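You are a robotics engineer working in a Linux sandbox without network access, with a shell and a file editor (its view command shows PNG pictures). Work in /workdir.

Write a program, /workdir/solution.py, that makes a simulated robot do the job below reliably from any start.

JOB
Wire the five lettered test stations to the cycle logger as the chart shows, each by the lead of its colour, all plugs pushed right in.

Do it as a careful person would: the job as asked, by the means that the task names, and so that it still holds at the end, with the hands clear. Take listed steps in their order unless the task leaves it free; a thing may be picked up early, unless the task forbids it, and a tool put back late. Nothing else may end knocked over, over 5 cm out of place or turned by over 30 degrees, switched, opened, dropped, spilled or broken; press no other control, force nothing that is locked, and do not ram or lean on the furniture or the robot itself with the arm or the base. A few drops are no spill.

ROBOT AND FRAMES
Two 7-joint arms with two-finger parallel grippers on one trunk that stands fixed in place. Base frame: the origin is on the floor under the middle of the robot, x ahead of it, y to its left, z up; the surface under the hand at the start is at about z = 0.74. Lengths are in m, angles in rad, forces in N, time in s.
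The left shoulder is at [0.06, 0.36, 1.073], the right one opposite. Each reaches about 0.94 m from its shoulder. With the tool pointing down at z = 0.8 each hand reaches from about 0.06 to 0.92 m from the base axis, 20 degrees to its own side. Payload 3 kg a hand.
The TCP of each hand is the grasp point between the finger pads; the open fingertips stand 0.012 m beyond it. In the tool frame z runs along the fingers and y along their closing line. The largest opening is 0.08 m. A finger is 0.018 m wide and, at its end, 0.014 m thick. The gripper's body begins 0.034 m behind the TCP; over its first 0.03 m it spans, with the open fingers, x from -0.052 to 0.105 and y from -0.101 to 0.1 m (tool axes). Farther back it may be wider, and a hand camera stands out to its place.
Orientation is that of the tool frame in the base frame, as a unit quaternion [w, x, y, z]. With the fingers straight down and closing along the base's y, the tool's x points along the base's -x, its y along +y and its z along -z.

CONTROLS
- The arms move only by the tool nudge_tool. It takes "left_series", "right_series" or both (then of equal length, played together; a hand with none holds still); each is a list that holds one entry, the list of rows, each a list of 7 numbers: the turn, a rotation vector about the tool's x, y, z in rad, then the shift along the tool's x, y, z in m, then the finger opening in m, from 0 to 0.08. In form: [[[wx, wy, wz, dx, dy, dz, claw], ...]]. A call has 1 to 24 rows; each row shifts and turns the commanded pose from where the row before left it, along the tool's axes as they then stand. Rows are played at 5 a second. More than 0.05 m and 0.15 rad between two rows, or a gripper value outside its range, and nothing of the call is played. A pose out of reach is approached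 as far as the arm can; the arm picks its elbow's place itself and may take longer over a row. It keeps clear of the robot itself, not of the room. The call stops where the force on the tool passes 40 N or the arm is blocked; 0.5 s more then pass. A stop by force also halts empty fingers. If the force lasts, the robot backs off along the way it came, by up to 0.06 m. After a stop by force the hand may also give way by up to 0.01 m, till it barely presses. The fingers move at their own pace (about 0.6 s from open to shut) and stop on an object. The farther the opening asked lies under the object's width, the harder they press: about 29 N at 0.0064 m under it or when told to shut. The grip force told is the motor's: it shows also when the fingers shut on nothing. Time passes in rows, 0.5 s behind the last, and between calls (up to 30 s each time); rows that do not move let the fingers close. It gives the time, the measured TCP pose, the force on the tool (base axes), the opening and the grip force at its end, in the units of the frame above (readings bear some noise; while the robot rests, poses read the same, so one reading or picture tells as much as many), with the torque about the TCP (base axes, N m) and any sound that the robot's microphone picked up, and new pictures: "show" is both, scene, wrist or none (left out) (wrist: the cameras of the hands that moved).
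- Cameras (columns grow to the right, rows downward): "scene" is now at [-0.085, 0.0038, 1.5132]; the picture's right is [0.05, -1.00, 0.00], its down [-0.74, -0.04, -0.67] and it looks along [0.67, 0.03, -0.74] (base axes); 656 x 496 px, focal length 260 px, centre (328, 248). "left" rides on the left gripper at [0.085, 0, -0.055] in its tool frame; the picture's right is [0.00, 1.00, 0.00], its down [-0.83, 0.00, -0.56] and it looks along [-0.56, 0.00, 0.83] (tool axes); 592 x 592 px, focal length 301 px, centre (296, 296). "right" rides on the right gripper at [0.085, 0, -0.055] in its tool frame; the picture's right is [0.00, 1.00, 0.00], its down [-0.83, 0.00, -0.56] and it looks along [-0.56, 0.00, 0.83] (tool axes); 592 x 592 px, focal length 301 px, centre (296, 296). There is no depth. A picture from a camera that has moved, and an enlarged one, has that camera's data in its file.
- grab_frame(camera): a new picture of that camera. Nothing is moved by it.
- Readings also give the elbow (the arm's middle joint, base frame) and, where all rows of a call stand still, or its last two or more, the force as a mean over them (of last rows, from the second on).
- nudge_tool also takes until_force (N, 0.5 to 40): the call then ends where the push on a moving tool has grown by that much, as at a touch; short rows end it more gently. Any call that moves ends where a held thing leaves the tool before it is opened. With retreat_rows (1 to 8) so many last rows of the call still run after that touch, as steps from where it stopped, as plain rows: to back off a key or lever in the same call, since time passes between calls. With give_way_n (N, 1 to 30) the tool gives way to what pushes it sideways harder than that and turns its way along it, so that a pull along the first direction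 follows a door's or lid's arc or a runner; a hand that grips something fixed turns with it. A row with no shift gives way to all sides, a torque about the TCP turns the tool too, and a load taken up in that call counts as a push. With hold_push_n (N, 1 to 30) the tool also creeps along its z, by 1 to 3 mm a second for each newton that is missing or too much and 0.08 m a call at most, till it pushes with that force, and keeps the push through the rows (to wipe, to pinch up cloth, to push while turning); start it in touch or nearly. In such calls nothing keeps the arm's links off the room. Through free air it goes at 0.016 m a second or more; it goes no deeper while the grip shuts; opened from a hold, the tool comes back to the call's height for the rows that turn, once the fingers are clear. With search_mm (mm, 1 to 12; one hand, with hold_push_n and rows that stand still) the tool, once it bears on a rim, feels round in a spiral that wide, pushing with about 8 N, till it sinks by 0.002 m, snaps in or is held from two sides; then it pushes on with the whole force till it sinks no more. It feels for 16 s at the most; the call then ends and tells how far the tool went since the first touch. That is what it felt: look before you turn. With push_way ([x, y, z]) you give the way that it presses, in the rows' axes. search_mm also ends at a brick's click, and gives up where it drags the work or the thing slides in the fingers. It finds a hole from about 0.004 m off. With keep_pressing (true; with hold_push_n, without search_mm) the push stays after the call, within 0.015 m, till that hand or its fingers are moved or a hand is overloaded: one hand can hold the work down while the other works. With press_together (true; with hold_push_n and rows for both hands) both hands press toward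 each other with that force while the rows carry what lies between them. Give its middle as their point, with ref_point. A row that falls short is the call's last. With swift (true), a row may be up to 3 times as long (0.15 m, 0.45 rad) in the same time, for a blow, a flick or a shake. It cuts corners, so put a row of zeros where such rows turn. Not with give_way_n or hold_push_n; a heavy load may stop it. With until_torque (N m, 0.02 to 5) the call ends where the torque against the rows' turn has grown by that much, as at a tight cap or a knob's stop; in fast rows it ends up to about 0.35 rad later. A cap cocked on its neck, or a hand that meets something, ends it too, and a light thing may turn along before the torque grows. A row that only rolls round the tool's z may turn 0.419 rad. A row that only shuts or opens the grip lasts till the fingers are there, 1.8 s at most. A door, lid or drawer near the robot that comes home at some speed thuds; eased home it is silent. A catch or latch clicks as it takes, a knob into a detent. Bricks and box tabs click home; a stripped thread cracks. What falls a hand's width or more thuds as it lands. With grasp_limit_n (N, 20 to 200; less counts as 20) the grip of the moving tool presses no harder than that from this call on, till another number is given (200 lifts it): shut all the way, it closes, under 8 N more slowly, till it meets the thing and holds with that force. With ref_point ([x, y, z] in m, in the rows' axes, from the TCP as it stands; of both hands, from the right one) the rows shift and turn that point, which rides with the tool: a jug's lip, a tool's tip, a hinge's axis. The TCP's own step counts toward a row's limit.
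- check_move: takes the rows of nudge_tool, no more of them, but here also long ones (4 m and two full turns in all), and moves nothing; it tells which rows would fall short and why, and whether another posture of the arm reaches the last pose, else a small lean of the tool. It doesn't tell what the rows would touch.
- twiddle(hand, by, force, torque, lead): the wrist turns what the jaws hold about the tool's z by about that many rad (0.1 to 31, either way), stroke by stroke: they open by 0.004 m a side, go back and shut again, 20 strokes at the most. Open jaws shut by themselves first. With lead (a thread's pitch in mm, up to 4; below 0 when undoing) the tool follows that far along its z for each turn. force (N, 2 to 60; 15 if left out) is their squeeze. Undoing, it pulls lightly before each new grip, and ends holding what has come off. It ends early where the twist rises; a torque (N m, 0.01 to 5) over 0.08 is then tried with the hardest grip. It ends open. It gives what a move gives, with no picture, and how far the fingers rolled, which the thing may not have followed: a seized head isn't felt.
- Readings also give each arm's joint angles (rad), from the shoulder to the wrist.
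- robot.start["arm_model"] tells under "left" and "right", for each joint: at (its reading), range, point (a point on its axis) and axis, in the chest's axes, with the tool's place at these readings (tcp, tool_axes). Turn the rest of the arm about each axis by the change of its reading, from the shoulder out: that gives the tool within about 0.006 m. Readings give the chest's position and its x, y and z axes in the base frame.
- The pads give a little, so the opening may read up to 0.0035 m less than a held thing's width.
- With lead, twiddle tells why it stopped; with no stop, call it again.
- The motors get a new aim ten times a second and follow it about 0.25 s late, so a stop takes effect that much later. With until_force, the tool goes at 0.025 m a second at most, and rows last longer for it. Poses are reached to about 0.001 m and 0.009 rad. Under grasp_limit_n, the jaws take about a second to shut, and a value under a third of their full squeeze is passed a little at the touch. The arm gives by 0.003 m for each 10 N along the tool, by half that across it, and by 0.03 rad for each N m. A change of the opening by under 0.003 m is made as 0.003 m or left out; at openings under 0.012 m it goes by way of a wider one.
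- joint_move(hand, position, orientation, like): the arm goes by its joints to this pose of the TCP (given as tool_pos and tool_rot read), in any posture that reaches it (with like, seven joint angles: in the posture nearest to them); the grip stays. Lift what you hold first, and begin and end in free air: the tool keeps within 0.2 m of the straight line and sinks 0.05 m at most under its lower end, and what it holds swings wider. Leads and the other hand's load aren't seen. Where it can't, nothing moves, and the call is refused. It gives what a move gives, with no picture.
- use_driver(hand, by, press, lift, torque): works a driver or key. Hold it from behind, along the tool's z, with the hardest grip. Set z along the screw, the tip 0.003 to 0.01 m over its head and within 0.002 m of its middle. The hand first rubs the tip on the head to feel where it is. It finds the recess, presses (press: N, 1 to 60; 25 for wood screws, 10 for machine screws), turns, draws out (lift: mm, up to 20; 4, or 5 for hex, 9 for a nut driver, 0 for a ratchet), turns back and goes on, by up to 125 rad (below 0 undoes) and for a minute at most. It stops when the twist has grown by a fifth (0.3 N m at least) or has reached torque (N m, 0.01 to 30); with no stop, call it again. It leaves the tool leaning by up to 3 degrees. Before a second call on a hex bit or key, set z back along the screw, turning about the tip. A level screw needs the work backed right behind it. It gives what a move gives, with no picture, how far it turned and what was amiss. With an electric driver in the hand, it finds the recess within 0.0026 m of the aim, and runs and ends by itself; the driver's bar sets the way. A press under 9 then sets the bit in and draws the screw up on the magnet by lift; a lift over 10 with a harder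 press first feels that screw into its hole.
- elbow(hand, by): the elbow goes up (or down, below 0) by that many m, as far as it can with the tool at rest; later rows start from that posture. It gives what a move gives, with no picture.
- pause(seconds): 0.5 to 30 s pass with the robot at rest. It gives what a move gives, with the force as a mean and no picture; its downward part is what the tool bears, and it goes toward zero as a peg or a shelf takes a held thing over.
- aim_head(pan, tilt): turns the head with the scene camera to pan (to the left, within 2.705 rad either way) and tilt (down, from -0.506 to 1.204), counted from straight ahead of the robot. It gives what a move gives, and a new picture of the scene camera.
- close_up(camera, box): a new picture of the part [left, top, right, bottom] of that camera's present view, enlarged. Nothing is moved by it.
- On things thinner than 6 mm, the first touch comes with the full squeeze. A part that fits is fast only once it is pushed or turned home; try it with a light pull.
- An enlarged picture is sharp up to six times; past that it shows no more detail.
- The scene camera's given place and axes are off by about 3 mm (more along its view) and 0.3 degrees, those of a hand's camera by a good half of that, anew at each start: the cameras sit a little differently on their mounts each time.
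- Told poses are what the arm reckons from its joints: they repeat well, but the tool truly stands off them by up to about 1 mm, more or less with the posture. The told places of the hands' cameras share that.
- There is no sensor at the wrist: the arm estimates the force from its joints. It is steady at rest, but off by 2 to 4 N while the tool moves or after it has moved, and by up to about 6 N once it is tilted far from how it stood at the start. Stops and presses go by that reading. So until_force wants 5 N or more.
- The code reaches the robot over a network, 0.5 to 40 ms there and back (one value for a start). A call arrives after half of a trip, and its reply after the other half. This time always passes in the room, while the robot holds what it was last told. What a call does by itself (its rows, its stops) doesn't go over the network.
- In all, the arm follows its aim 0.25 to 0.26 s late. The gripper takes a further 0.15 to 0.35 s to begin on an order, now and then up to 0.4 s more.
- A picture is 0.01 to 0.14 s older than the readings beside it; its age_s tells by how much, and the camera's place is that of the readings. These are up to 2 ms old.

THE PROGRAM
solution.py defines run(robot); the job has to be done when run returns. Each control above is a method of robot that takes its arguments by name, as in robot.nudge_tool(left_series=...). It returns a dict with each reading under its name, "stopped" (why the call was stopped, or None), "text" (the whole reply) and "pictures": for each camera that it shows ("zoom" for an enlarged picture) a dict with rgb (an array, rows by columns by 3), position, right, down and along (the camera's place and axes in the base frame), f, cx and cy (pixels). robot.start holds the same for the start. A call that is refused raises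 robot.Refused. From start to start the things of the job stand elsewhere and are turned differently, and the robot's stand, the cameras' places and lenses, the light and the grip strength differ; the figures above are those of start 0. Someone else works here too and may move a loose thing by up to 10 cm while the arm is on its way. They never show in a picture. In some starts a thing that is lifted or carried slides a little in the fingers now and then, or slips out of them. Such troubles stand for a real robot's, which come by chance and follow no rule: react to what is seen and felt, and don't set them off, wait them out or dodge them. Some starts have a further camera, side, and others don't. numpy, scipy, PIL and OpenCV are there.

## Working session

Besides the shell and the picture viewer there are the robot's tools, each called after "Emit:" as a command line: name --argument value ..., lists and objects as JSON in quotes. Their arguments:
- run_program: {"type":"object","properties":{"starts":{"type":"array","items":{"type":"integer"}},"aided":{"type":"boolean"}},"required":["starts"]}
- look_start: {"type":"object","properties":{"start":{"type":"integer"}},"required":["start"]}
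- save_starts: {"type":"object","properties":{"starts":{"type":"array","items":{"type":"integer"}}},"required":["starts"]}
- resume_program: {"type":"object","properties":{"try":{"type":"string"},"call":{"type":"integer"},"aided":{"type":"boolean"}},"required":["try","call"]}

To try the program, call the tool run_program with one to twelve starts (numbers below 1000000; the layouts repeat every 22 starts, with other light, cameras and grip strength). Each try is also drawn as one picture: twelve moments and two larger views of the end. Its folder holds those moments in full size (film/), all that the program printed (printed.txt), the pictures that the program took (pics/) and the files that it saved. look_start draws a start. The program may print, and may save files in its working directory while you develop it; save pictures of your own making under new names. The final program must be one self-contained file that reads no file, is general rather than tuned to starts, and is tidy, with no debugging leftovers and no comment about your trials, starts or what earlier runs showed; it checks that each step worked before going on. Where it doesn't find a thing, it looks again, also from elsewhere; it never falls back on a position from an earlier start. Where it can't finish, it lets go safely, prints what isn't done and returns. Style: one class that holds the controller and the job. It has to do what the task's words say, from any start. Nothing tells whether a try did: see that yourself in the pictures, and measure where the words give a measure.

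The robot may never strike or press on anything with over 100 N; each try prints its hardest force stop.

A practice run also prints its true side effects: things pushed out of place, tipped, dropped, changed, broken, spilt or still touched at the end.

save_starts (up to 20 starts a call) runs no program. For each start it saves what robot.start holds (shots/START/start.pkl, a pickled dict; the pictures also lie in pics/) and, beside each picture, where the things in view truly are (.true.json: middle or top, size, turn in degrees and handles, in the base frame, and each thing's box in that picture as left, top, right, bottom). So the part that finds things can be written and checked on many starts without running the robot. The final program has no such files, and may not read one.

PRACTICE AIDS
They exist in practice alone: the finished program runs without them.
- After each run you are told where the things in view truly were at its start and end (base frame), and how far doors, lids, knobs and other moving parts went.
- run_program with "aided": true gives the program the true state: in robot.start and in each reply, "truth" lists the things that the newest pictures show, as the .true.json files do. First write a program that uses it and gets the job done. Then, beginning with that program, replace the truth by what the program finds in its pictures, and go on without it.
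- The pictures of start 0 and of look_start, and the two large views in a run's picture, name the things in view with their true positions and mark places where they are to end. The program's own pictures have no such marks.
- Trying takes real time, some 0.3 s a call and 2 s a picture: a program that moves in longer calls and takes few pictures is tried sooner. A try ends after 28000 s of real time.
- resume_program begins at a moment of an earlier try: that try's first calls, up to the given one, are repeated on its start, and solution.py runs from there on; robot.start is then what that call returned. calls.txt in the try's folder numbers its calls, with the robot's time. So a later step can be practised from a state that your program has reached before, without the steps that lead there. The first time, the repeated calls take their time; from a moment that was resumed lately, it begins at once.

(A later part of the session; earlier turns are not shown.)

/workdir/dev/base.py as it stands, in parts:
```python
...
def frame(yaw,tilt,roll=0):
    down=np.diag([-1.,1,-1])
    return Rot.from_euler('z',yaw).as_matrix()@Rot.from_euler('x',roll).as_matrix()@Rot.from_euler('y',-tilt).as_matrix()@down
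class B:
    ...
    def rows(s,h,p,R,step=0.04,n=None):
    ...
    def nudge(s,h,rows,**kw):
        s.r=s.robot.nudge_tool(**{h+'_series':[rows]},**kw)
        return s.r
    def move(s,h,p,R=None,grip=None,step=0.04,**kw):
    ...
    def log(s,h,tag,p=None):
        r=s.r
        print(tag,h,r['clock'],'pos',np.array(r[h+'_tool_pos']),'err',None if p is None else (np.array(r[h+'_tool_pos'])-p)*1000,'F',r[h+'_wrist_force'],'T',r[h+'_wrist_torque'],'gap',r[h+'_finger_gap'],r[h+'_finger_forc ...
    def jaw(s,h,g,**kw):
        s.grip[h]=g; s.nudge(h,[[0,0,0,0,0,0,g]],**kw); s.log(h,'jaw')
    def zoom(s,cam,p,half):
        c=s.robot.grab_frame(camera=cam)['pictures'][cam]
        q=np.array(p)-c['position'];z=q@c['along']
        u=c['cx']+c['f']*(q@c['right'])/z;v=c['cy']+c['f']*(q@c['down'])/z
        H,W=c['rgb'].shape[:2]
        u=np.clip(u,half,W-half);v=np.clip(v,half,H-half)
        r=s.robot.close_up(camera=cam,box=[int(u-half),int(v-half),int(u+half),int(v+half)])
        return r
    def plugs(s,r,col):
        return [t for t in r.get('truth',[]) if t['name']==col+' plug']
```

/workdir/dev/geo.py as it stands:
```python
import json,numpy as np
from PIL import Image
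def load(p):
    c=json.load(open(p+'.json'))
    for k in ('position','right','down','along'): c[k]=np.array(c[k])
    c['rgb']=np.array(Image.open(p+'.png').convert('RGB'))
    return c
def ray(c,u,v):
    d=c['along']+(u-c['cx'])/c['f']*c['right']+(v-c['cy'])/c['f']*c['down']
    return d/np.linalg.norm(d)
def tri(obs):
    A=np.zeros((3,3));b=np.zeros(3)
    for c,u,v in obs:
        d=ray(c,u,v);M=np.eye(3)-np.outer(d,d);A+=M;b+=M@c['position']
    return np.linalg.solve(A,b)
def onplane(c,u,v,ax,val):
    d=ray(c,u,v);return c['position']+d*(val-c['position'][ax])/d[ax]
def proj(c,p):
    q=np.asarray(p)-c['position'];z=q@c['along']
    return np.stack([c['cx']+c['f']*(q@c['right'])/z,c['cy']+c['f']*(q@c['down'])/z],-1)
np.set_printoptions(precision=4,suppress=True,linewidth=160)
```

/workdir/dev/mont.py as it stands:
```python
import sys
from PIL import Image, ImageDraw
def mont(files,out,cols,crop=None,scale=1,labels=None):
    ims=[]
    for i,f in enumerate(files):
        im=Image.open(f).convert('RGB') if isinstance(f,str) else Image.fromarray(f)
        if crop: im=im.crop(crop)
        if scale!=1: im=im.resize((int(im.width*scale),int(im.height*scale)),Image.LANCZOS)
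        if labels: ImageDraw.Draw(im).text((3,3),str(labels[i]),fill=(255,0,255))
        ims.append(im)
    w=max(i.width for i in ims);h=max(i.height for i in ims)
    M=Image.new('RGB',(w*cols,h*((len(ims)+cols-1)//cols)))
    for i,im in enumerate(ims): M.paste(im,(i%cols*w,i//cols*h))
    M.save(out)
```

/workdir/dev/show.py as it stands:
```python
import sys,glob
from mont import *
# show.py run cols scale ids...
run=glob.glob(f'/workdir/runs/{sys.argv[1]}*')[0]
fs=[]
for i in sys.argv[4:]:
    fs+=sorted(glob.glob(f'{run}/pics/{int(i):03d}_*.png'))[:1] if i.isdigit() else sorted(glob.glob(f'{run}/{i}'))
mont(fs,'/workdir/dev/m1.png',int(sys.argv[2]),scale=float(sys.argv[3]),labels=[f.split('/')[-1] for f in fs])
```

View /workdir/dev/m1.png

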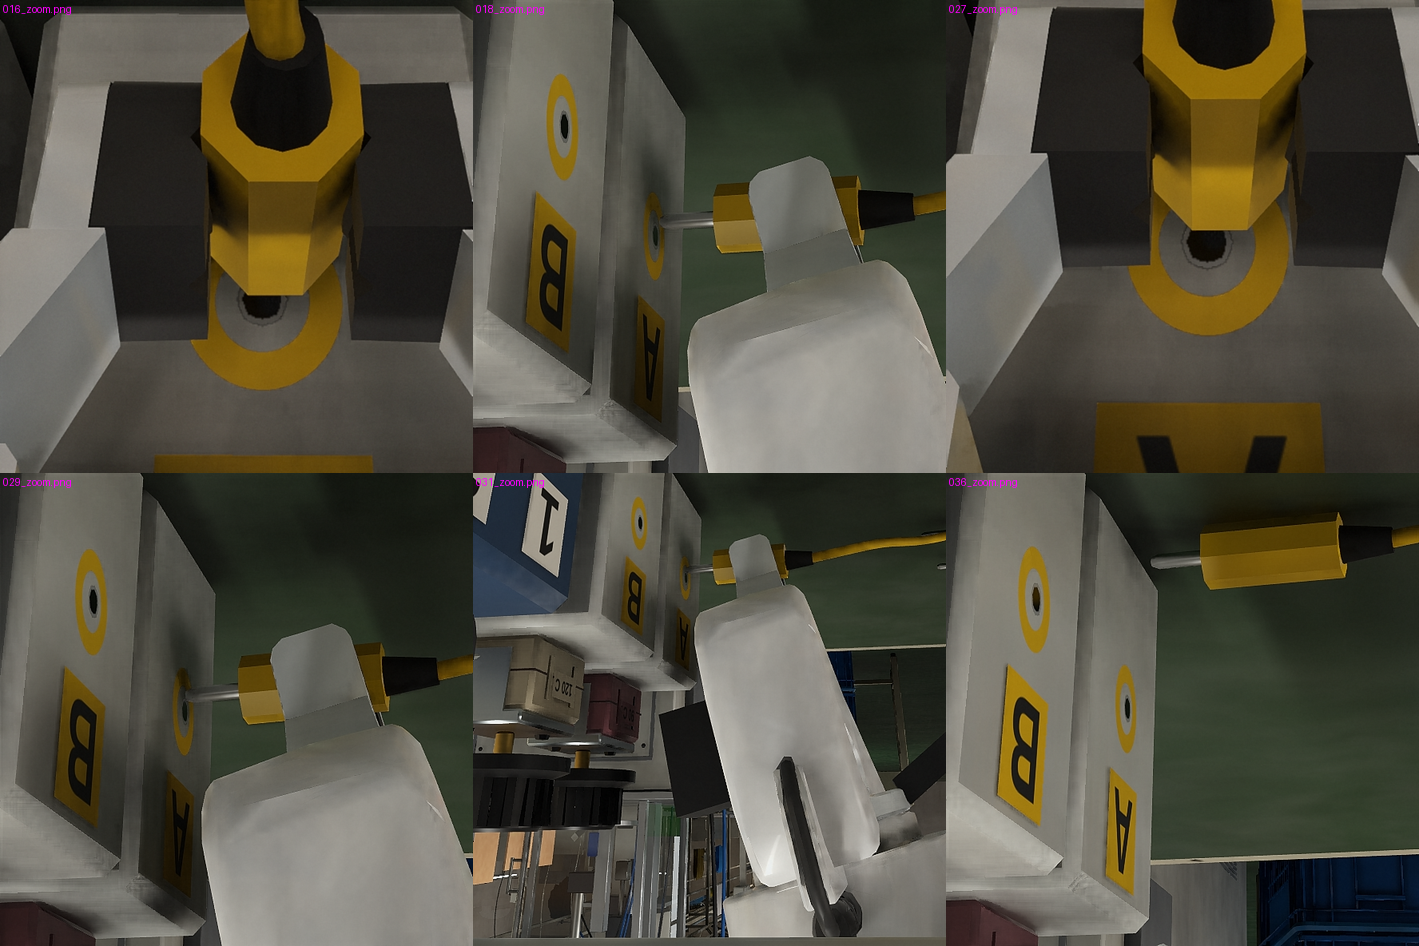

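```bash
cd /workdir/dev; python3 - <<'E'
from geo import *
P='../runs/005_start0/pics/'
z=load(P+'018_zoom'); z2=load(P+'036_zoom')
f=lambda u,v:((u-473)/.8,v/.8)
for n,uv in dict(hole=(655,236),tip=(661,222),front=(714,218),rear=(860,209),boot=(915,204)).items():
    print(n,onplane(z,*f(*uv),1,0.3416))
print('B',onplane(z,*f(564,126),1,0.2716))
E
cd ..; cat dev/base.py > solution.py; cat >> solution.py <<'E'
def run(robot):
    s=B(robot)
    tilt=np.radians(15)
    R=frame(0,tilt)
    s.move('right',[0.66,0.13,0.86],frame(np.radians(80),np.radians(25)))
    y0,z0=0.3408,0.7882
    for dy,dz in [(0.003,0),(0.0022,0),(0.0015,0),(0.0008,0),(0,0)]:
        y,z=y0+dy,z0+dz
        s.move('left',[0.682,y,z],R)
        s.move('left',[0.683,y,z],R)
        s.move('left',[0.684,y,z],R)
        n=0
        for x in np.arange(0.686,0.716,0.002):
            s.nudge('left',[[*[0,0,0],*(R.T@[0.002,0,0]),0.0],[0]*7,[0]*7]); n+=1
            s.log('left','x %s'%dy)
            if s.r['left_wrist_force'][0]<(-12 if s.r['left_tool_pos'][0]<0.689 else -30): break
        r=s.zoom('right',[0.71,y,z-0.005],50)
        print(s.plugs(r,'yellow')[0])
        if s.r['left_tool_pos'][0]>0.692: break
        s.nudge('left',[[*[0,0,0],*(R.T@[-0.002*n,0,0]),0.0]])
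    r=s.zoom('left',[0.72,y,z-0.005],70)
    s.zoom('right',[0.71,y,z+0.05],100)
    s.jaw('left',0.024)
    s.move('left',[0.69,y,z+0.06],R,show='wrist')
    r=s.zoom('right',[0.71,y,z-0.005],50)
    print(s.plugs(r,'yellow'))
E
```

```text
hole [0.7229 0.3416 0.7792]
tip [0.7216 0.3416 0.776 ]
front [0.7093 0.3416 0.7758]
rear [0.6761 0.3416 0.7756]
boot [0.6638 0.3416 0.7752]
B [0.7229 0.2716 0.779 ]
```

Emit:
resume_program --try "004_start0" --call 8 --aided true

```text
start 0: the program ran to its end; ended at 50 s after 59 calls; force stops 0; side effects: none; picture: runs/006_start0/film.png
truly, at the start (base frame, m): yellow test lead middle [0.536, 0.291, 0.743]; yellow plug middle [0.642, 0.316, 0.747], turned -89.0 degrees; yellow plug middle [0.637, 0.261, 0.747], turned -92.0 degrees; red test lead middle [0.474, 0.408, 0.742]; red plug middle [0.571, 0.454, 0.747], turned -78.0 degrees; red plug middle [0.582, 0.4, 0.747], turned -82.0 degrees; white test lead middle [0.532, -0.027, 0.743]; white plug middle [0.631, 0.014, 0.747], turned -83.0 degrees; white plug middle [0.638, -0.042, 0.747], turned -83.0 degrees; blue test lead middle [0.563, 0.142, 0.743]; blue plug middle [0.671, 0.137, 0.747], turned -108.0 degrees; blue plug middle [0.654, 0.084, 0.747], turned -108.0 degrees; orange test lead middle [0.435, -0.248, 0.735]; orange plug middle [0.527, -0.194, 0.747], turned -75.0 degrees; orange plug middle [0.541, -0.248, 0.747], turned -75.0 degrees
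truly, at the end (base frame, m): yellow test lead middle [0.558, 0.317, 0.743]; yellow plug middle [0.686, 0.343, 0.747], turned -87.0 degrees; yellow plug middle [0.637, 0.262, 0.747], turned -98.0 degrees; red test lead middle [0.474, 0.408, 0.742]; red plug middle [0.571, 0.454, 0.747], turned -78.0 degrees; red plug middle [0.582, 0.4, 0.747], turned -82.0 degrees; white test lead middle [0.532, -0.027, 0.743]; white plug middle [0.631, 0.014, 0.747], turned -83.0 degrees; white plug middle [0.638, -0.042, 0.747], turned -83.0 degrees; blue test lead middle [0.563, 0.142, 0.743]; blue plug middle [0.671, 0.137, 0.747], turned -108.0 degrees; blue plug middle [0.654, 0.084, 0.747], turned -108.0 degrees; orange test lead middle [0.435, -0.248, 0.735]; orange plug middle [0.527, -0.194, 0.747], turned -75.0 degrees; orange plug middle [0.541, -0.248, 0.747], turned -75.0 degrees; wiring chart middle [1.02, 0.218, 0.873], turned -79.0 degrees
 0.0129 29.2 stop None []
move left 34.6 pos [0.6829 0.3419 0.788 ] err [-0.1  0.3 -0.2] F [-0.3, -1.8, 1.7] T [0.17, -0.09, 0.07] gap 0.0129 29.3 stop None []
move left 35.3 pos [0.684  0.3419 0.7879] err [ 0.   0.3 -0.3] F [-0.5, -3.2, 0.5] T [0.31, -0.1, 0.08] gap 0.0129 29.0 stop None []
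x 0.0008 left 36.5 pos [0.6859 0.3421 0.7878] err None F [-0.6, -2.6, 1.2] T [0.22, -0.11, 0.09] gap 0.0129 29.1 stop None []
x 0.0008 left 37.6 pos [0.687  0.3423 0.7879] err None F [-3.7, -3.1, 1.2] T [0.27, -0.11, 0.11] gap 0.0129 28.5 stop None []
x 0.0008 left 38.7 pos [0.687  0.3423 0.788 ] err None F [-11.2, -3.2, 3.9] T [0.28, -0.13, 0.11] gap 0.0129 28.8 stop None []
x 0.0008 left 39.9 pos [0.687  0.3423 0.788 ] err None F [-17.2, -3.3, 5.4] T [0.3, -0.14, 0.13] gap 0.0129 29.5 stop None []
{'name': 'yellow plug', 'centre': [0.693, 0.342, 0.78], 'size': [0.014, 0.014, 0.058], 'yaw': -90.0, 'tilt': 90, 'foot_top_z': [0.773, 0.788]}
move left 41.5 pos [0.6822 0.341  0.7877] err [ 0.2  0.2 -0.5] F [-0.5, -1.2, 2.0] T [0.13, -0.01, 0.07] gap 0.0129 29.2 stop None []
move left 42.2 pos [0.6832 0.341  0.7889] err [0.2 0.2 0.7] F [0.2, -1.5, 1.8] T [0.17, 0.07, 0.05] gap 0.0129 29.4 stop None []
move left 42.9 pos [0.6831 0.34   0.7877] err [-0.9 -0.8 -0.5] F [0.1, -1.4, 1.5] T [0.19, 0.08, 0.1] gap 0.0129 29.5 stop None []
x 0 left 44.1 pos [0.6851 0.3401 0.7875] err None F [-0.7, -1.3, 1.2] T [0.14, 0.01, 0.12] gap 0.0129 28.9 stop None []
x 0 left 45.2 pos [0.6873 0.3402 0.7875] err None F [-1.2, -0.7, 1.1] T [0.05, -0.01, 0.14] gap 0.0129 29.0 stop None []
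x 0 left 46.3 pos [0.6875 0.3402 0.7878] err None F [-7.2, -0.9, 3.0] T [0.06, -0.02, 0.15] gap 0.0129 28.5 stop None []
x 0 left 47.5 pos [0.6875 0.3402 0.7878] err None F [-13.3, -1.2, 4.6] T [0.07, -0.05, 0.14] gap 0.0129 28.6 stop None []
{'name': 'yellow plug', 'centre': [0.693, 0.34, 0.78], 'size': [0.014, 0.014, 0.058], 'yaw': -90.0, 'tilt': 90, 'foot_top_z': [0.773, 0.788]}
jaw left 49.4 pos [0.6836 0.3401 0.7879] err None F [0.4, -0.5, 0.5] T [0.05, 0.09, 0.08] gap 0.0241 0.1 stop None []
move left 50.4 pos [0.6896 0.3409 0.8479] err [-0.4  0.1 -0.3] F [-2.8, 0.2, 0.2] T [0.07, -0.25, 0.02] gap 0.0241 0.0 stop None []
[{'name': 'yellow plug', 'centre': [0.686, 0.343, 0.747], 'size': [0.014, 0.014, 0.058], 'yaw': -87.0, 'tilt': 90, 'foot_top_z': [0.74, 0.754]}, {'name': 'yellow plug', 'centre': [0.637, 0.262, 0.747], 'size': [0.014, 0.014, 0.058], 'yaw': -98.0, 'tilt': 90, 'foot_top_z': [0.74, 0.754]}]
```

```bash
cd /workdir/dev; cut -c1-130 ../runs/006_start0/printed.txt | grep -v "^move" | head -40;  python3 - <<'E'
from mont import *
import glob
f=sorted(glob.glob('../runs/006_start0/pics/*zoom.png'))
mont(f[:6],'m1.png',3,crop=(150,130,450,430),scale=1.6)
E
```

```text
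x 0.003 left 13.7 pos [0.6861 0.3436 0.7886] err None F [-0.7, -0.1, -0.1] T [0.03, -0.16, 0.14] gap 0.0129 28.9 stop None []
x 0.003 left 14.8 pos [0.6868 0.3437 0.7882] err None F [-3.2, -0.2, 0.4] T [0.08, -0.09, 0.09] gap 0.0129 28.8 stop None []
x 0.003 left 16.0 pos [0.6868 0.3437 0.7882] err None F [-9.3, -0.1, 2.5] T [0.07, -0.11, 0.08] gap 0.0129 29.3 stop None []
x 0.003 left 17.1 pos [0.6868 0.3437 0.7883] err None F [-15.3, -0.1, 4.2] T [0.06, -0.12, 0.1] gap 0.0129 29.0 stop None []
{'name': 'yellow plug', 'centre': [0.693, 0.343, 0.781], 'size': [0.014, 0.014, 0.058], 'yaw': -90.0, 'tilt': 90, 'foot_top_z': [0
x 0.0022 left 21.3 pos [0.6853 0.3433 0.7877] err None F [-3.0, -1.5, 2.0] T [0.13, -0.32, -0.01] gap 0.0129 29.5 stop None []
x 0.0022 left 22.4 pos [0.6869 0.3433 0.7877] err None F [-4.6, -0.8, 1.9] T [0.02, -0.25, -0.02] gap 0.0129 28.9 stop None []
x 0.0022 left 23.6 pos [0.6869 0.3433 0.7877] err None F [-11.5, -1.0, 3.8] T [0.05, -0.26, 0.01] gap 0.0129 29.0 stop None []
x 0.0022 left 24.7 pos [0.6869 0.3433 0.7877] err None F [-17.4, -1.1, 5.4] T [0.04, -0.27, -0.01] gap 0.0129 29.3 stop None []
{'name': 'yellow plug', 'centre': [0.693, 0.343, 0.78], 'size': [0.014, 0.014, 0.058], 'yaw': -90.0, 'tilt': 90, 'foot_top_z': [0.
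x 0.0015 left 28.9 pos [0.6859 0.3429 0.787 ] err None F [0.7, 0.2, 1.3] T [-0.02, 0.07, 0.01] gap 0.0129 29.0 stop None []
x 0.0015 left 30.0 pos [0.6871 0.3429 0.7882] err None F [-2.0, -0.4, 2.3] T [0.04, 0.01, -0.03] gap 0.0129 28.6 stop None []
x 0.0015 left 31.1 pos [0.6871 0.3429 0.7883] err None F [-9.0, -0.5, 3.7] T [0.05, 0.02, -0.02] gap 0.0129 29.2 stop None []
x 0.0015 left 32.3 pos [0.6871 0.3429 0.7884] err None F [-15.0, -0.5, 5.5] T [0.03, 0.04, -0.03] gap 0.0129 28.5 stop None []
{'name': 'yellow plug', 'centre': [0.693, 0.342, 0.781], 'size': [0.014, 0.014, 0.058], 'yaw': -90.0, 'tilt': 90, 'foot_top_z': [0
x 0.0008 left 36.5 pos [0.6859 0.3421 0.7878] err None F [-0.6, -2.6, 1.2] T [0.22, -0.11, 0.09] gap 0.0129 29.1 stop None []
x 0.0008 left 37.6 pos [0.687  0.3423 0.7879] err None F [-3.7, -3.1, 1.2] T [0.27, -0.11, 0.11] gap 0.0129 28.5 stop None []
x 0.0008 left 38.7 pos [0.687  0.3423 0.788 ] err None F [-11.2, -3.2, 3.9] T [0.28, -0.13, 0.11] gap 0.0129 28.8 stop None []
x 0.0008 left 39.9 pos [0.687  0.3423 0.788 ] err None F [-17.2, -3.3, 5.4] T [0.3, -0.14, 0.13] gap 0.0129 29.5 stop None []
{'name': 'yellow plug', 'centre': [0.693, 0.342, 0.78], 'size': [0.014, 0.014, 0.058], 'yaw': -90.0, 'tilt': 90, 'foot_top_z': [0.
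x 0 left 44.1 pos [0.6851 0.3401 0.7875] err None F [-0.7, -1.3, 1.2] T [0.14, 0.01, 0.12] gap 0.0129 28.9 stop None []
x 0 left 45.2 pos [0.6873 0.3402 0.7875] err None F [-1.2, -0.7, 1.1] T [0.05, -0.01, 0.14] gap 0.0129 29.0 stop None []
x 0 left 46.3 pos [0.6875 0.3402 0.7878] err None F [-7.2, -0.9, 3.0] T [0.06, -0.02, 0.15] gap 0.0129 28.5 stop None []
x 0 left 47.5 pos [0.6875 0.3402 0.7878] err None F [-13.3, -1.2, 4.6] T [0.07, -0.05, 0.14] gap 0.0129 28.6 stop None []
{'name': 'yellow plug', 'centre': [0.693, 0.34, 0.78], 'size': [0.014, 0.014, 0.058], 'yaw': -90.0, 'tilt': 90, 'foot_top_z': [0.7
jaw left 49.4 pos [0.6836 0.3401 0.7879] err None F [0.4, -0.5, 0.5] T [0.05, 0.09, 0.08] gap 0.0241 0.1 stop None []
[{'name': 'yellow plug', 'centre': [0.686, 0.343, 0.747], 'size': [0.014, 0.014, 0.058], 'yaw': -87.0, 'tilt': 90, 'foot_top_z': [
```

View /workdir/dev/m1.png

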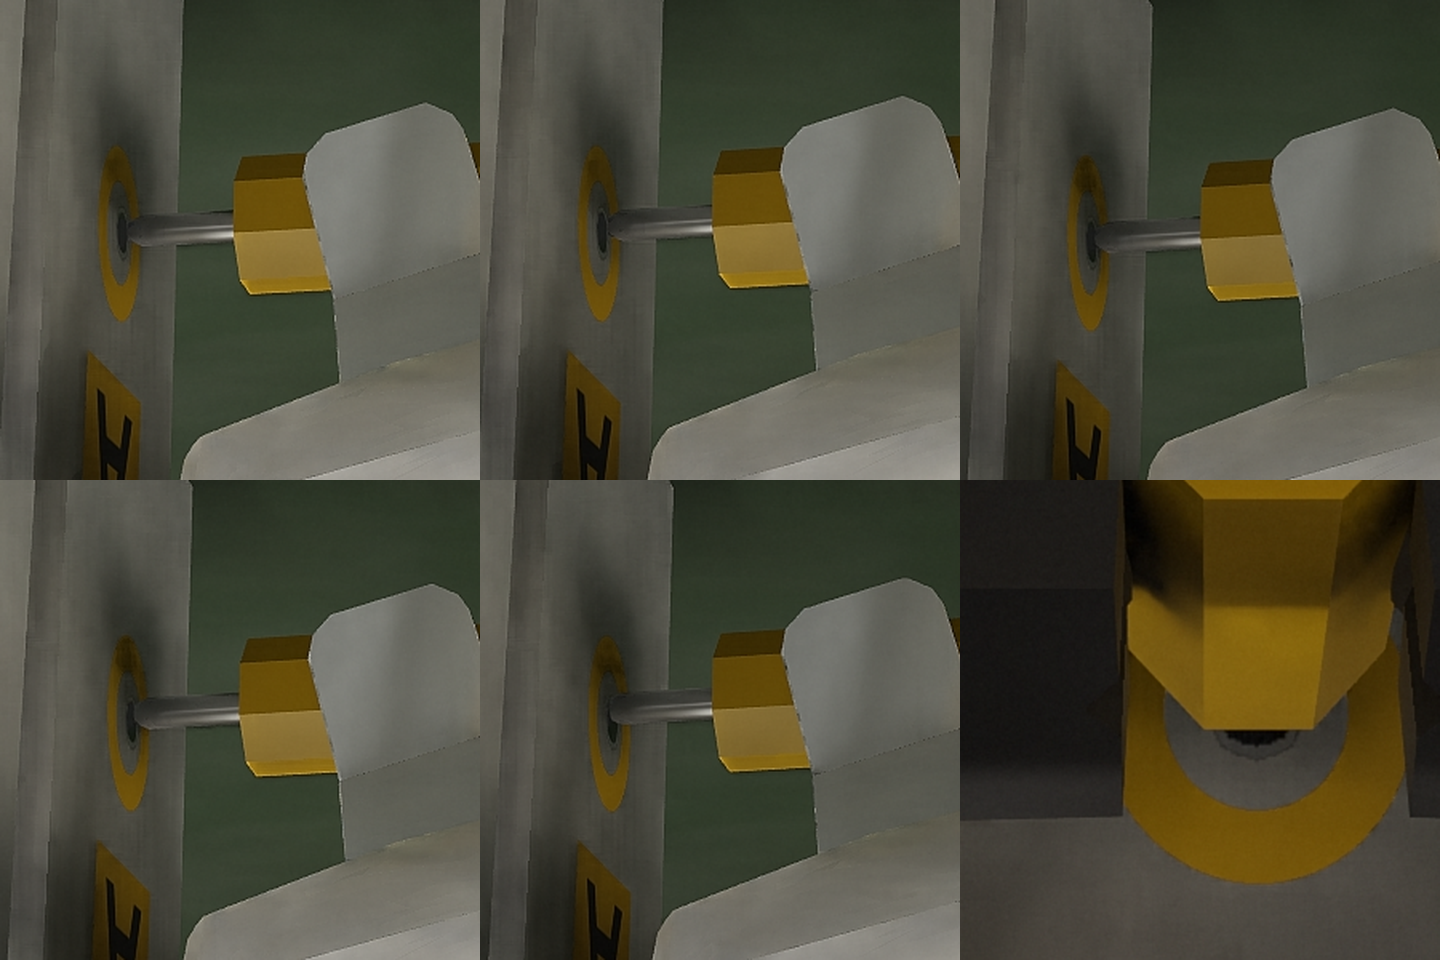

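```bash
cd /workdir; cat dev/base.py > solution.py; cat >> solution.py <<'E'
def run(robot):
    s=B(robot)
    tilt=np.radians(15)
    R=frame(0,tilt)
    s.move('right',[0.66,0.13,0.86],frame(np.radians(80),np.radians(25)))
    y,z=0.3402,0.7890
    s.move('left',[0.682,y,z],R)
    s.move('left',[0.683,y,z],R)
    s.move('left',[0.684,y,z],R)
    n=0
    for x in np.arange(0.686,0.72,0.002):
        s.nudge('left',[[*[0,0,0],*(R.T@[0.002,0,0]),0.0],[0]*7,[0]*7]); n+=1
        s.log('left','x')
        if n==3: s.zoom('right',[0.71,y,z-0.005],50)
        if s.r['left_wrist_force'][0]<-27: break
    r=s.zoom('right',[0.71,y,z-0.005],50)
    print(s.plugs(r,'yellow')[0])
    r=s.zoom('left',[0.72,y,z-0.005],70)
    s.zoom('right',[0.71,y,z+0.05],100)
    s.jaw('left',0.024)
    s.move('left',[0.69,y,z+0.06],R,show='wrist')
    r=s.zoom('right',[0.71,y,z-0.005],50)
    r=s.zoom('left',[0.71,y,z-0.005],70)
    print(s.plugs(r,'yellow'))
E
```

```text
(no output)
```

Emit:
resume_program --try "004_start0" --call 8 --aided true

```text
start 0: the program ran to its end; ended at 33 s after 32 calls; force stops 0; side effects: none; picture: runs/007_start0/film.png
truly, at the start (base frame, m): yellow test lead middle [0.536, 0.291, 0.743]; yellow plug middle [0.642, 0.316, 0.747], turned -89.0 degrees; yellow plug middle [0.637, 0.261, 0.747], turned -92.0 degrees; red test lead middle [0.474, 0.408, 0.742]; red plug middle [0.571, 0.454, 0.747], turned -78.0 degrees; red plug middle [0.582, 0.4, 0.747], turned -82.0 degrees; white test lead middle [0.532, -0.027, 0.743]; white plug middle [0.631, 0.014, 0.747], turned -83.0 degrees; white plug middle [0.638, -0.042, 0.747], turned -83.0 degrees; blue test lead middle [0.563, 0.142, 0.743]; blue plug middle [0.671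, 0.137, 0.747], turned -108.0 degrees; blue plug middle [0.654, 0.084, 0.747], turned -108.0 degrees; orange test lead middle [0.435, -0.248, 0.735]; orange plug middle [0.527, -0.194, 0.747], turned -75.0 degrees; orange plug middle [0.541, -0.248, 0.747], turned -75.0 degrees
truly, at the end (base frame, m): yellow test lead middle [0.571, 0.319, 0.752]; yellow plug middle [0.707, 0.34, 0.782], turned -90.0 degrees; yellow plug middle [0.637, 0.261, 0.747], turned -98.0 degrees; red test lead middle [0.474, 0.408, 0.742]; red plug middle [0.571, 0.454, 0.747], turned -78.0 degrees; red plug middle [0.582, 0.4, 0.747], turned -82.0 degrees; white test lead middle [0.532, -0.027, 0.743]; white plug middle [0.631, 0.014, 0.747], turned -83.0 degrees; white plug middle [0.638, -0.042, 0.747], turned -83.0 degrees; blue test lead middle [0.563, 0.142, 0.743]; blue plug middle [0.671, 0.137, 0.747], turned -108.0 degrees; blue plug middle [0.654, 0.084, 0.747], turned -108.0 degrees; orange test lead middle [0.435, -0.248, 0.735]; orange plug middle [0.527, -0.194, 0.747], turned -75.0 degrees; orange plug middle [0.541, -0.248, 0.747], turned -75.0 degrees; wiring chart middle [1.02, 0.218, 0.873], turned -79.0 degrees
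t 13.3 pos [0.6836 0.3402 0.7885] err [-0.4  0.  -0.5] F [-0.3, -0.5, -0.3] T [0.06, -0.05, 0.07] gap 0.0129 29.1 stop None []
x left 14.4 pos [0.6858 0.3402 0.7884] err None F [-1.4, -1.2, -0.2] T [0.1, -0.19, 0.09] gap 0.0129 28.7 stop None []
x left 15.6 pos [0.6878 0.3405 0.7885] err None F [-1.9, -0.5, 0.5] T [0.04, -0.27, 0.08] gap 0.0129 29.1 stop None []
x left 16.7 pos [0.6883 0.3405 0.7887] err None F [-6.9, -0.3, 1.9] T [-0.02, -0.31, 0.04] gap 0.0129 29.3 stop None []
x left 17.9 pos [0.6905 0.3401 0.7895] err None F [-4.4, -2.0, 1.3] T [0.11, -0.3, 0.04] gap 0.0129 28.9 stop None []
x left 19.1 pos [0.6926 0.3403 0.7894] err None F [-5.3, -1.5, 2.3] T [0.06, -0.22, 0.04] gap 0.0129 29.4 stop None []
x left 20.2 pos [0.6945 0.3402 0.7893] err None F [-5.8, -1.0, 2.3] T [0.0, -0.2, 0.03] gap 0.0129 29.4 stop None []
x left 21.3 pos [0.6951 0.3404 0.7894] err None F [-10.3, -0.6, 3.6] T [-0.05, -0.29, 0.02] gap 0.0129 28.9 stop None []
x left 22.5 pos [0.6959 0.3403 0.7894] err None F [-14.2, -0.1, 5.1] T [-0.09, -0.27, 0.0] gap 0.0129 29.4 stop None []
x left 23.6 pos [0.6966 0.3403 0.7895] err None F [-16.9, 0.1, 5.9] T [-0.12, -0.26, 0.0] gap 0.0129 28.9 stop None []
x left 24.8 pos [0.6997 0.3401 0.7895] err None F [-13.1, 0.1, 4.5] T [-0.13, -0.14, -0.04] gap 0.0129 29.5 stop None ['heard: snap']
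x left 25.9 pos [0.7007 0.3403 0.7894] err None F [-14.9, 0.7, 4.9] T [-0.15, -0.15, -0.06] gap 0.0129 28.6 stop None []
x left 27.0 pos [0.7007 0.3403 0.7894] err None F [-20.7, 0.8, 6.4] T [-0.15, -0.16, -0.07] gap 0.0129 28.9 stop None []
x left 28.2 pos [0.7008 0.3403 0.7894] err None F [-26.6, 0.9, 8.1] T [-0.18, -0.1, -0.09] gap 0.0129 28.6 stop None []
x left 29.3 pos [0.701  0.3403 0.7892] err None F [-31.8, 0.7, 10.0] T [-0.18, -0.04, -0.07] gap 0.0129 29.0 stop None []
{'name': 'yellow plug', 'centre': [0.707, 0.34, 0.782], 'size': [0.014, 0.014, 0.058], 'yaw': -90.0, 'tilt': 90, 'foot_top_z': [0.775, 0.789]}
jaw left 31.4 pos [0.7011 0.3404 0.7893] err None F [-0.5, 0.9, 0.2] T [-0.15, -0.14, -0.04] gap 0.0241 0.1 stop None []
move left 32.3 pos [0.6993 0.3396 0.8481] err [ 9.3 -0.6 -0.9] F [1.1, 0.2, 1.2] T [0.07, 0.0, -0.12] gap 0.0241 0.0 stop None []
[{'name': 'yellow plug', 'centre': [0.707, 0.34, 0.782], 'size': [0.014, 0.014, 0.058], 'yaw': -90.0, 'tilt': 90, 'foot_top_z': [0.775, 0.789]}, {'name': 'yellow plug', 'centre': [0.637, 0.261, 0.747], 'size': [0.014, 0.014, 0.058], 'yaw': -98.0, 'tilt': 90, 'foot_top_z': [0.74, 0.754]}]
```

```bash
cd /workdir/dev; python3 show.py 007 3 0.8 'pics/*zoom.png'
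```

```text
(no output)
```

View /workdir/dev/m1.png

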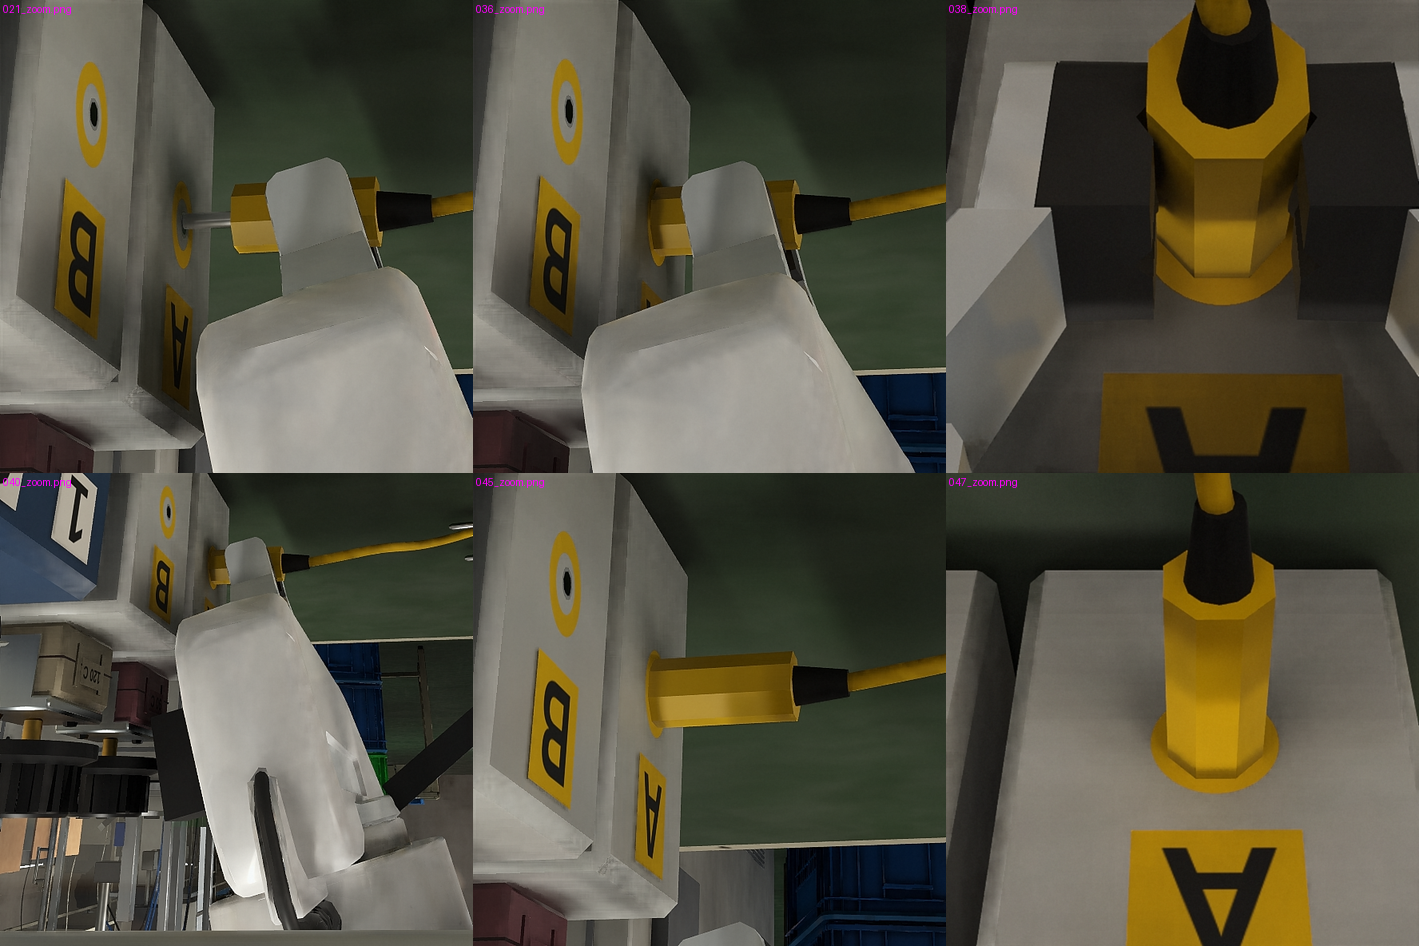

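```bash
cd /workdir; cat dev/base.py > solution.py; cat >> solution.py <<'E'
def run(robot):
    s=B(robot)
    tilt=np.radians(15)
    R=frame(0,tilt)
    s.move('right',[0.66,0.13,0.86],frame(np.radians(80),np.radians(25)))
    for dy,dz in [(0.002,0.0),(0,0.0025),(-0.002,-0.002),(0,-0.0035)]:
        y,z=0.3402+dy,0.7894+dz
        s.move('left',[0.680,y,z],R)
        s.move('left',[0.682,y,z],R)
        s.move('left',[0.684,y,z],R)
        s.nudge('left',[[0]*7]*4,hold_push_n=8,search_mm=5,push_way=[float(v) for v in R.T@[1,0,0]])
        s.log('left','search')
        r=s.zoom('right',[0.71,y,z-0.005],50)
        print(s.plugs(r,'yellow')[0])
        s.nudge('left',[[*[0,0,0],*(R.T@[-0.003,0,0]),0.0]]*5)
        s.log('left','back')
    s.move('left',[0.684,0.3402,0.7894],R)
    s.move('left',[0.684,0.3402,0.7894],R)
    s.nudge('left',[[*[0,0,0],*(R.T@[0.002,0,0]),0.0]]*15,until_force=28)
    s.log('left','push')
    s.nudge('left',[[0]*7]*3)
    s.log('left','wait')
    r=s.zoom('right',[0.71,y,z-0.005],50)
    print(s.plugs(r,'yellow')[0])
    s.jaw('left',0.024)
    s.move('left',[0.69,y,z+0.06],R)
E
```

```text
(no output)
```

Emit:
resume_program --try "004_start0" --call 8 --aided true

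```text
start 0: the program ran to its end; ended at 70 s after 37 calls; force stops 0; side effects: none; picture: runs/008_start0/film.png
truly, at the start (base frame, m): yellow test lead middle [0.536, 0.291, 0.743]; yellow plug middle [0.642, 0.316, 0.747], turned -89.0 degrees; yellow plug middle [0.637, 0.261, 0.747], turned -92.0 degrees; red test lead middle [0.474, 0.408, 0.742]; red plug middle [0.571, 0.454, 0.747], turned -78.0 degrees; red plug middle [0.582, 0.4, 0.747], turned -82.0 degrees; white test lead middle [0.532, -0.027, 0.743]; white plug middle [0.631, 0.014, 0.747], turned -83.0 degrees; white plug middle [0.638, -0.042, 0.747], turned -83.0 degrees; blue test lead middle [0.563, 0.142, 0.743]; blue plug middle [0.671, 0.137, 0.747], turned -108.0 degrees; blue plug middle [0.654, 0.084, 0.747], turned -108.0 degrees; orange test lead middle [0.435, -0.248, 0.735]; orange plug middle [0.527, -0.194, 0.747], turned -75.0 degrees; orange plug middle [0.541, -0.248, 0.747], turned -75.0 degrees
truly, at the end (base frame, m): yellow test lead middle [0.572, 0.322, 0.751]; yellow plug middle [0.707, 0.34, 0.781], turned -90.0 degrees; yellow plug middle [0.638, 0.262, 0.747], turned -103.0 degrees; red test lead middle [0.474, 0.408, 0.742]; red plug middle [0.571, 0.454, 0.747], turned -78.0 degrees; red plug middle [0.582, 0.4, 0.747], turned -82.0 degrees; white test lead middle [0.532, -0.027, 0.743]; white plug middle [0.631, 0.014, 0.747], turned -83.0 degrees; white plug middle [0.638, -0.042, 0.747], turned -83.0 degrees; blue test lead middle [0.563, 0.142, 0.743]; blue plug middle [0.671, 0.137, 0.747], turned -108.0 degrees; blue plug middle [0.654, 0.084, 0.747], turned -108.0 degrees; orange test lead middle [0.435, -0.248,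 0.735]; orange plug middle [0.527, -0.194, 0.747], turned -75.0 degrees; orange plug middle [0.541, -0.248, 0.747], turned -75.0 degrees; wiring chart middle [1.02, 0.218, 0.873], turned -79.0 degrees
, 'foot_top_z': [0.773, 0.789]}
back left 52.8 pos [0.6803 0.3396 0.7887] err None F [-0.6, -1.1, 1.2] T [0.12, -0.05, -0.01] gap 0.0129 29.2 stop None []
move left 53.5 pos [0.6804 0.3405 0.786 ] err [0.4 0.3 0.1] F [-0.3, -0.4, 1.8] T [0.07, -0.04, -0.02] gap 0.0129 29.2 stop None []
move left 54.2 pos [0.6812 0.3406 0.786 ] err [-0.8  0.4  0.1] F [-0.8, 0.0, 2.2] T [0.03, -0.04, -0.02] gap 0.0129 28.8 stop None []
move left 55.2 pos [0.6845 0.3397 0.7854] err [ 0.5 -0.5 -0.5] F [-2.3, -1.4, 1.2] T [0.16, -0.25, 0.05] gap 0.0129 29.1 stop None []
search left 60.4 pos [0.6956 0.3405 0.7884] err None F [-1.4, 2.1, 1.1] T [-0.22, 0.02, -0.02] gap 0.0129 28.8 stop stopped in row 4 (left hand): it sank and bears again, or is held from two sides; the commanded pose is now the measured one ['the left tool went since the first touch: [0.0081, 0.0007, 0.0034]', 'stopped in row 4 (left hand): it sank and bears again, or is held from two sides; the commanded pose is now the measured one']
{'name': 'yellow plug', 'centre': [0.701, 0.34, 0.781], 'size': [0.014, 0.014, 0.058], 'yaw': -90.0, 'tilt': 91, 'foot_top_z': [0.774, 0.789]}
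back left 62.1 pos [0.6808 0.3401 0.7886] err None F [1.7, 1.4, -0.2] T [-0.15, 0.14, 0.0] gap 0.0129 29.0 stop None []
move left 62.8 pos [0.6838 0.3408 0.7894] err [-0.2  0.6  0. ] F [0.0, 0.9, 0.8] T [-0.08, 0.05, -0.03] gap 0.0129 29.0 stop None []
move left 63.5 pos [0.6841 0.3395 0.7895] err [ 0.1 -0.7  0.1] F [0.3, 0.3, 1.6] T [-0.01, 0.09, -0.03] gap 0.0129 29.3 stop None []
push left 67.0 pos [0.7012 0.3401 0.7885] err None F [-6.9, 1.3, 2.4] T [-0.08, -0.1, -0.12] gap 0.0129 28.4 stop stopped in row 15 (left hand): the force on the tool changed by as much as was asked; the commanded pose now lies on the row's line, as far along as the tool got ['heard: snap', "stopped in row 15 (left hand): the force on the tool changed by as much as was asked; the commanded pose now lies on the row's line, as far along as the tool got"]
wait left 68.1 pos [0.7011 0.3401 0.7884] err None F [-5.8, 1.1, 0.3] T [-0.07, -0.1, -0.12] gap 0.0129 28.6 stop None []
{'name': 'yellow plug', 'centre': [0.707, 0.34, 0.781], 'size': [0.014, 0.014, 0.058], 'yaw': -90.0, 'tilt': 92, 'foot_top_z': [0.774, 0.789]}
jaw left 69.2 pos [0.702  0.3402 0.7904] err None F [-1.8, -0.7, 2.2] T [0.1, -0.14, -0.07] gap 0.0241 0.0 stop None []
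move left 70.1 pos [0.6892 0.3401 0.8452] err [-0.8 -0.1 -0.7] F [-0.6, 0.8, 1.2] T [-0.01, -0.15, -0.11] gap 0.0241 0.0 stop None []
```

```bash
cd /workdir/dev; cat ../runs/008*/printed.txt | head -22
```

```text
move right 10.8 pos [0.66   0.1295 0.8608] err [ 0.  -0.5  0.8] F [-2.6, 1.2, 1.4] T [-0.08, -0.23, -0.23] gap 0.0801 0.1 stop None []
move left 11.8 pos [0.6808 0.3424 0.7891] err [ 0.8  0.2 -0.3] F [-1.7, -0.4, 0.5] T [0.12, -0.16, 0.01] gap 0.0129 29.3 stop None []
move left 12.5 pos [0.6813 0.3421 0.7892] err [-0.7 -0.1 -0.2] F [-1.9, 0.0, 0.1] T [0.02, -0.22, 0.0] gap 0.0129 29.1 stop None []
move left 13.3 pos [0.6843 0.3422 0.7892] err [ 0.3  0.  -0.2] F [0.0, -0.6, -0.2] T [0.07, -0.01, 0.05] gap 0.0129 28.8 stop None []
search left 22.7 pos [0.6959 0.3411 0.7899] err None F [-1.1, -0.9, 0.1] T [0.05, -0.07, -0.05] gap 0.0129 28.9 stop stopped in row 4 (left hand): it sank and bears again, or is held from two sides; the commanded pose is now the measured one ['the left tool went since the first touch: [0.0043, 0.0005, 0.0005]', 'stopped in row 4 (left hand): it sank and bears again, or is held from two sides; the commanded pose is now the measured one']
{'name': 'yellow plug', 'centre': [0.702, 0.341, 0.782], 'size': [0.014, 0.014, 0.058], 'yaw': -91.0, 'tilt': 89, 'foot_top_z': [0.775, 0.79]}
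back left 24.3 pos [0.6811 0.342  0.7899] err None F [0.3, 0.4, 1.5] T [-0.01, 0.06, -0.01] gap 0.0129 29.1 stop None []
move left 25.0 pos [0.6799 0.3395 0.7922] err [-0.1 -0.7  0.3] F [-1.1, 1.1, 0.8] T [-0.09, -0.09, -0.05] gap 0.0129 29.3 stop None []
move left 25.8 pos [0.6819 0.3404 0.7922] err [-0.1  0.2  0.3] F [-0.4, -1.0, 0.0] T [0.04, -0.03, 0.03] gap 0.0129 29.0 stop None []
move left 26.5 pos [0.684  0.3407 0.791 ] err [ 0.   0.5 -0.9] F [-1.3, 0.8, 0.5] T [-0.16, -0.05, -0.06] gap 0.0129 29.3 stop None []
search left 44.4 pos [0.6968 0.3413 0.7888] err None F [-12.1, -3.8, 1.9] T [0.14, 0.14, -0.09] gap 0.0129 29.2 stop None ['the left tool went since the first touch: [0.0053, 0.0009, -0.0009]']
{'name': 'yellow plug', 'centre': [0.702, 0.34, 0.782], 'size': [0.014, 0.014, 0.058], 'yaw': -91.0, 'tilt': 91, 'foot_top_z': [0.774, 0.789]}
back left 46.1 pos [0.6857 0.343  0.7907] err None F [-0.9, -2.0, 2.0] T [0.31, 0.04, 0.09] gap 0.0133 29.0 stop None []
move left 46.8 pos [0.6791 0.3381 0.7871] err [-0.9 -0.1 -0.3] F [-0.2, -1.6, 1.4] T [0.19, 0.08, 0.04] gap 0.0129 29.0 stop None []
move left 47.5 pos [0.6823 0.3381 0.7869] err [ 0.3 -0.1 -0.5] F [0.0, -0.2, 2.3] T [0.07, 0.11, -0.04] gap 0.0129 29.2 stop None []
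move left 48.3 pos [0.6847 0.3384 0.7881] err [0.7 0.2 0.7] F [-0.6, 1.2, 1.9] T [-0.07, 0.03, -0.07] gap 0.0129 28.9 stop None []
search left 51.1 pos [0.6951 0.3403 0.7881] err None F [-2.1, -0.6, 1.0] T [0.1, -0.13, -0.06] gap 0.0129 29.2 stop stopped in row 4 (left hand): it sank and bears again, or is held from two sides; the commanded pose is now the measured one ['the left tool went since the first touch: [0.0066, 0.0005, 0.0003]', 'stopped in row 4 (left hand): it sank and bears again, or is held from two sides; the commanded pose is now the measured one']
{'name': 'yellow plug', 'centre': [0.701, 0.34, 0.781], 'size': [0.014, 0.014, 0.058], 'yaw': -90.0, 'tilt': 92, 'foot_top_z': [0.773, 0.789]}
back left 52.8 pos [0.6803 0.3396 0.7887] err None F [-0.6, -1.1, 1.2] T [0.12, -0.05, -0.01] gap 0.0129 29.2 stop None []
move left 53.5 pos [0.6804 0.3405 0.786 ] err [0.4 0.3 0.1] F [-0.3, -0.4, 1.8] T [0.07, -0.04, -0.02] gap 0.0129 29.2 stop None []
move left 54.2 pos [0.6812 0.3406 0.786 ] err [-0.8  0.4  0.1] F [-0.8, 0.0, 2.2] T [0.03, -0.04, -0.02] gap 0.0129 28.8 stop None []
move left 55.2 pos [0.6845 0.3397 0.7854] err [ 0.5 -0.5 -0.5] F [-2.3, -1.4, 1.2] T [0.16, -0.25, 0.05] gap 0.0129 29.1 stop None []
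```

```bash
cd /workdir; cat dev/base.py > solution.py; cat >> solution.py <<'E'
def pr(c,p):
    q=np.asarray(p)-c['position'];z=q@c['along']
    return np.stack([c['cx']+c['f']*(q@c['right'])/z,c['cy']+c['f']*(q@c['down'])/z],-1)
def zbox(robot,cam,c,pts):
    uv=pr(c,np.array(pts));H,W=c['rgb'].shape[:2]
    lo=np.clip(uv.min(0),0,[W,H]);hi=np.clip(uv.max(0),0,[W,H])
    return robot.close_up(camera=cam,box=[int(lo[0]),int(lo[1]),int(hi[0]),int(hi[1])])
def run(robot):
    import json
    s=B(robot)
    s.grip={'left':0.0,'right':0.0}
    R=frame(0,0)
    s.r=robot.nudge_tool(left_series=[s.rows('left',np.array([0.50,0.46,1.05]),R,n=10)],right_series=[s.rows('right',np.array([0.50,-0.46,1.05]),R,n=10)],show='both')
    c=s.r['pictures']['scene']
    json.dump(s.r['truth'],open('truth.json','w'))
    print(json.dumps({k:v for k,v in s.r.items() if k not in('pictures','text')}))
    for h in ('left','right'):
        robot.close_up(camera=h,box=[236,350,356,470])
    zbox(robot,'scene',c,[[0.7,0.5,0.74],[0.7,-0.45,0.74],[1.1,0,1.0]])
    zbox(robot,'scene',c,[[0.45,0.62,0.74],[0.45,-0.05,0.74],[0.85,0.2,0.74]])
    zbox(robot,'scene',c,[[0.45,-0.62,0.74],[0.45,0.05,0.74],[0.85,-0.2,0.74]])
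    ch=[t for t in s.r['truth'] if 'chart' in t['name']]
    p=np.array(ch[0]['centre']) if ch else np.array([1.05,0.05,0.87])
    zbox(robot,'scene',c,[p+[0,0.25,0.15],p+[0,-0.25,0.15],p+[-0.05,0,-0.13]])
E
```

```text
(no output)
```

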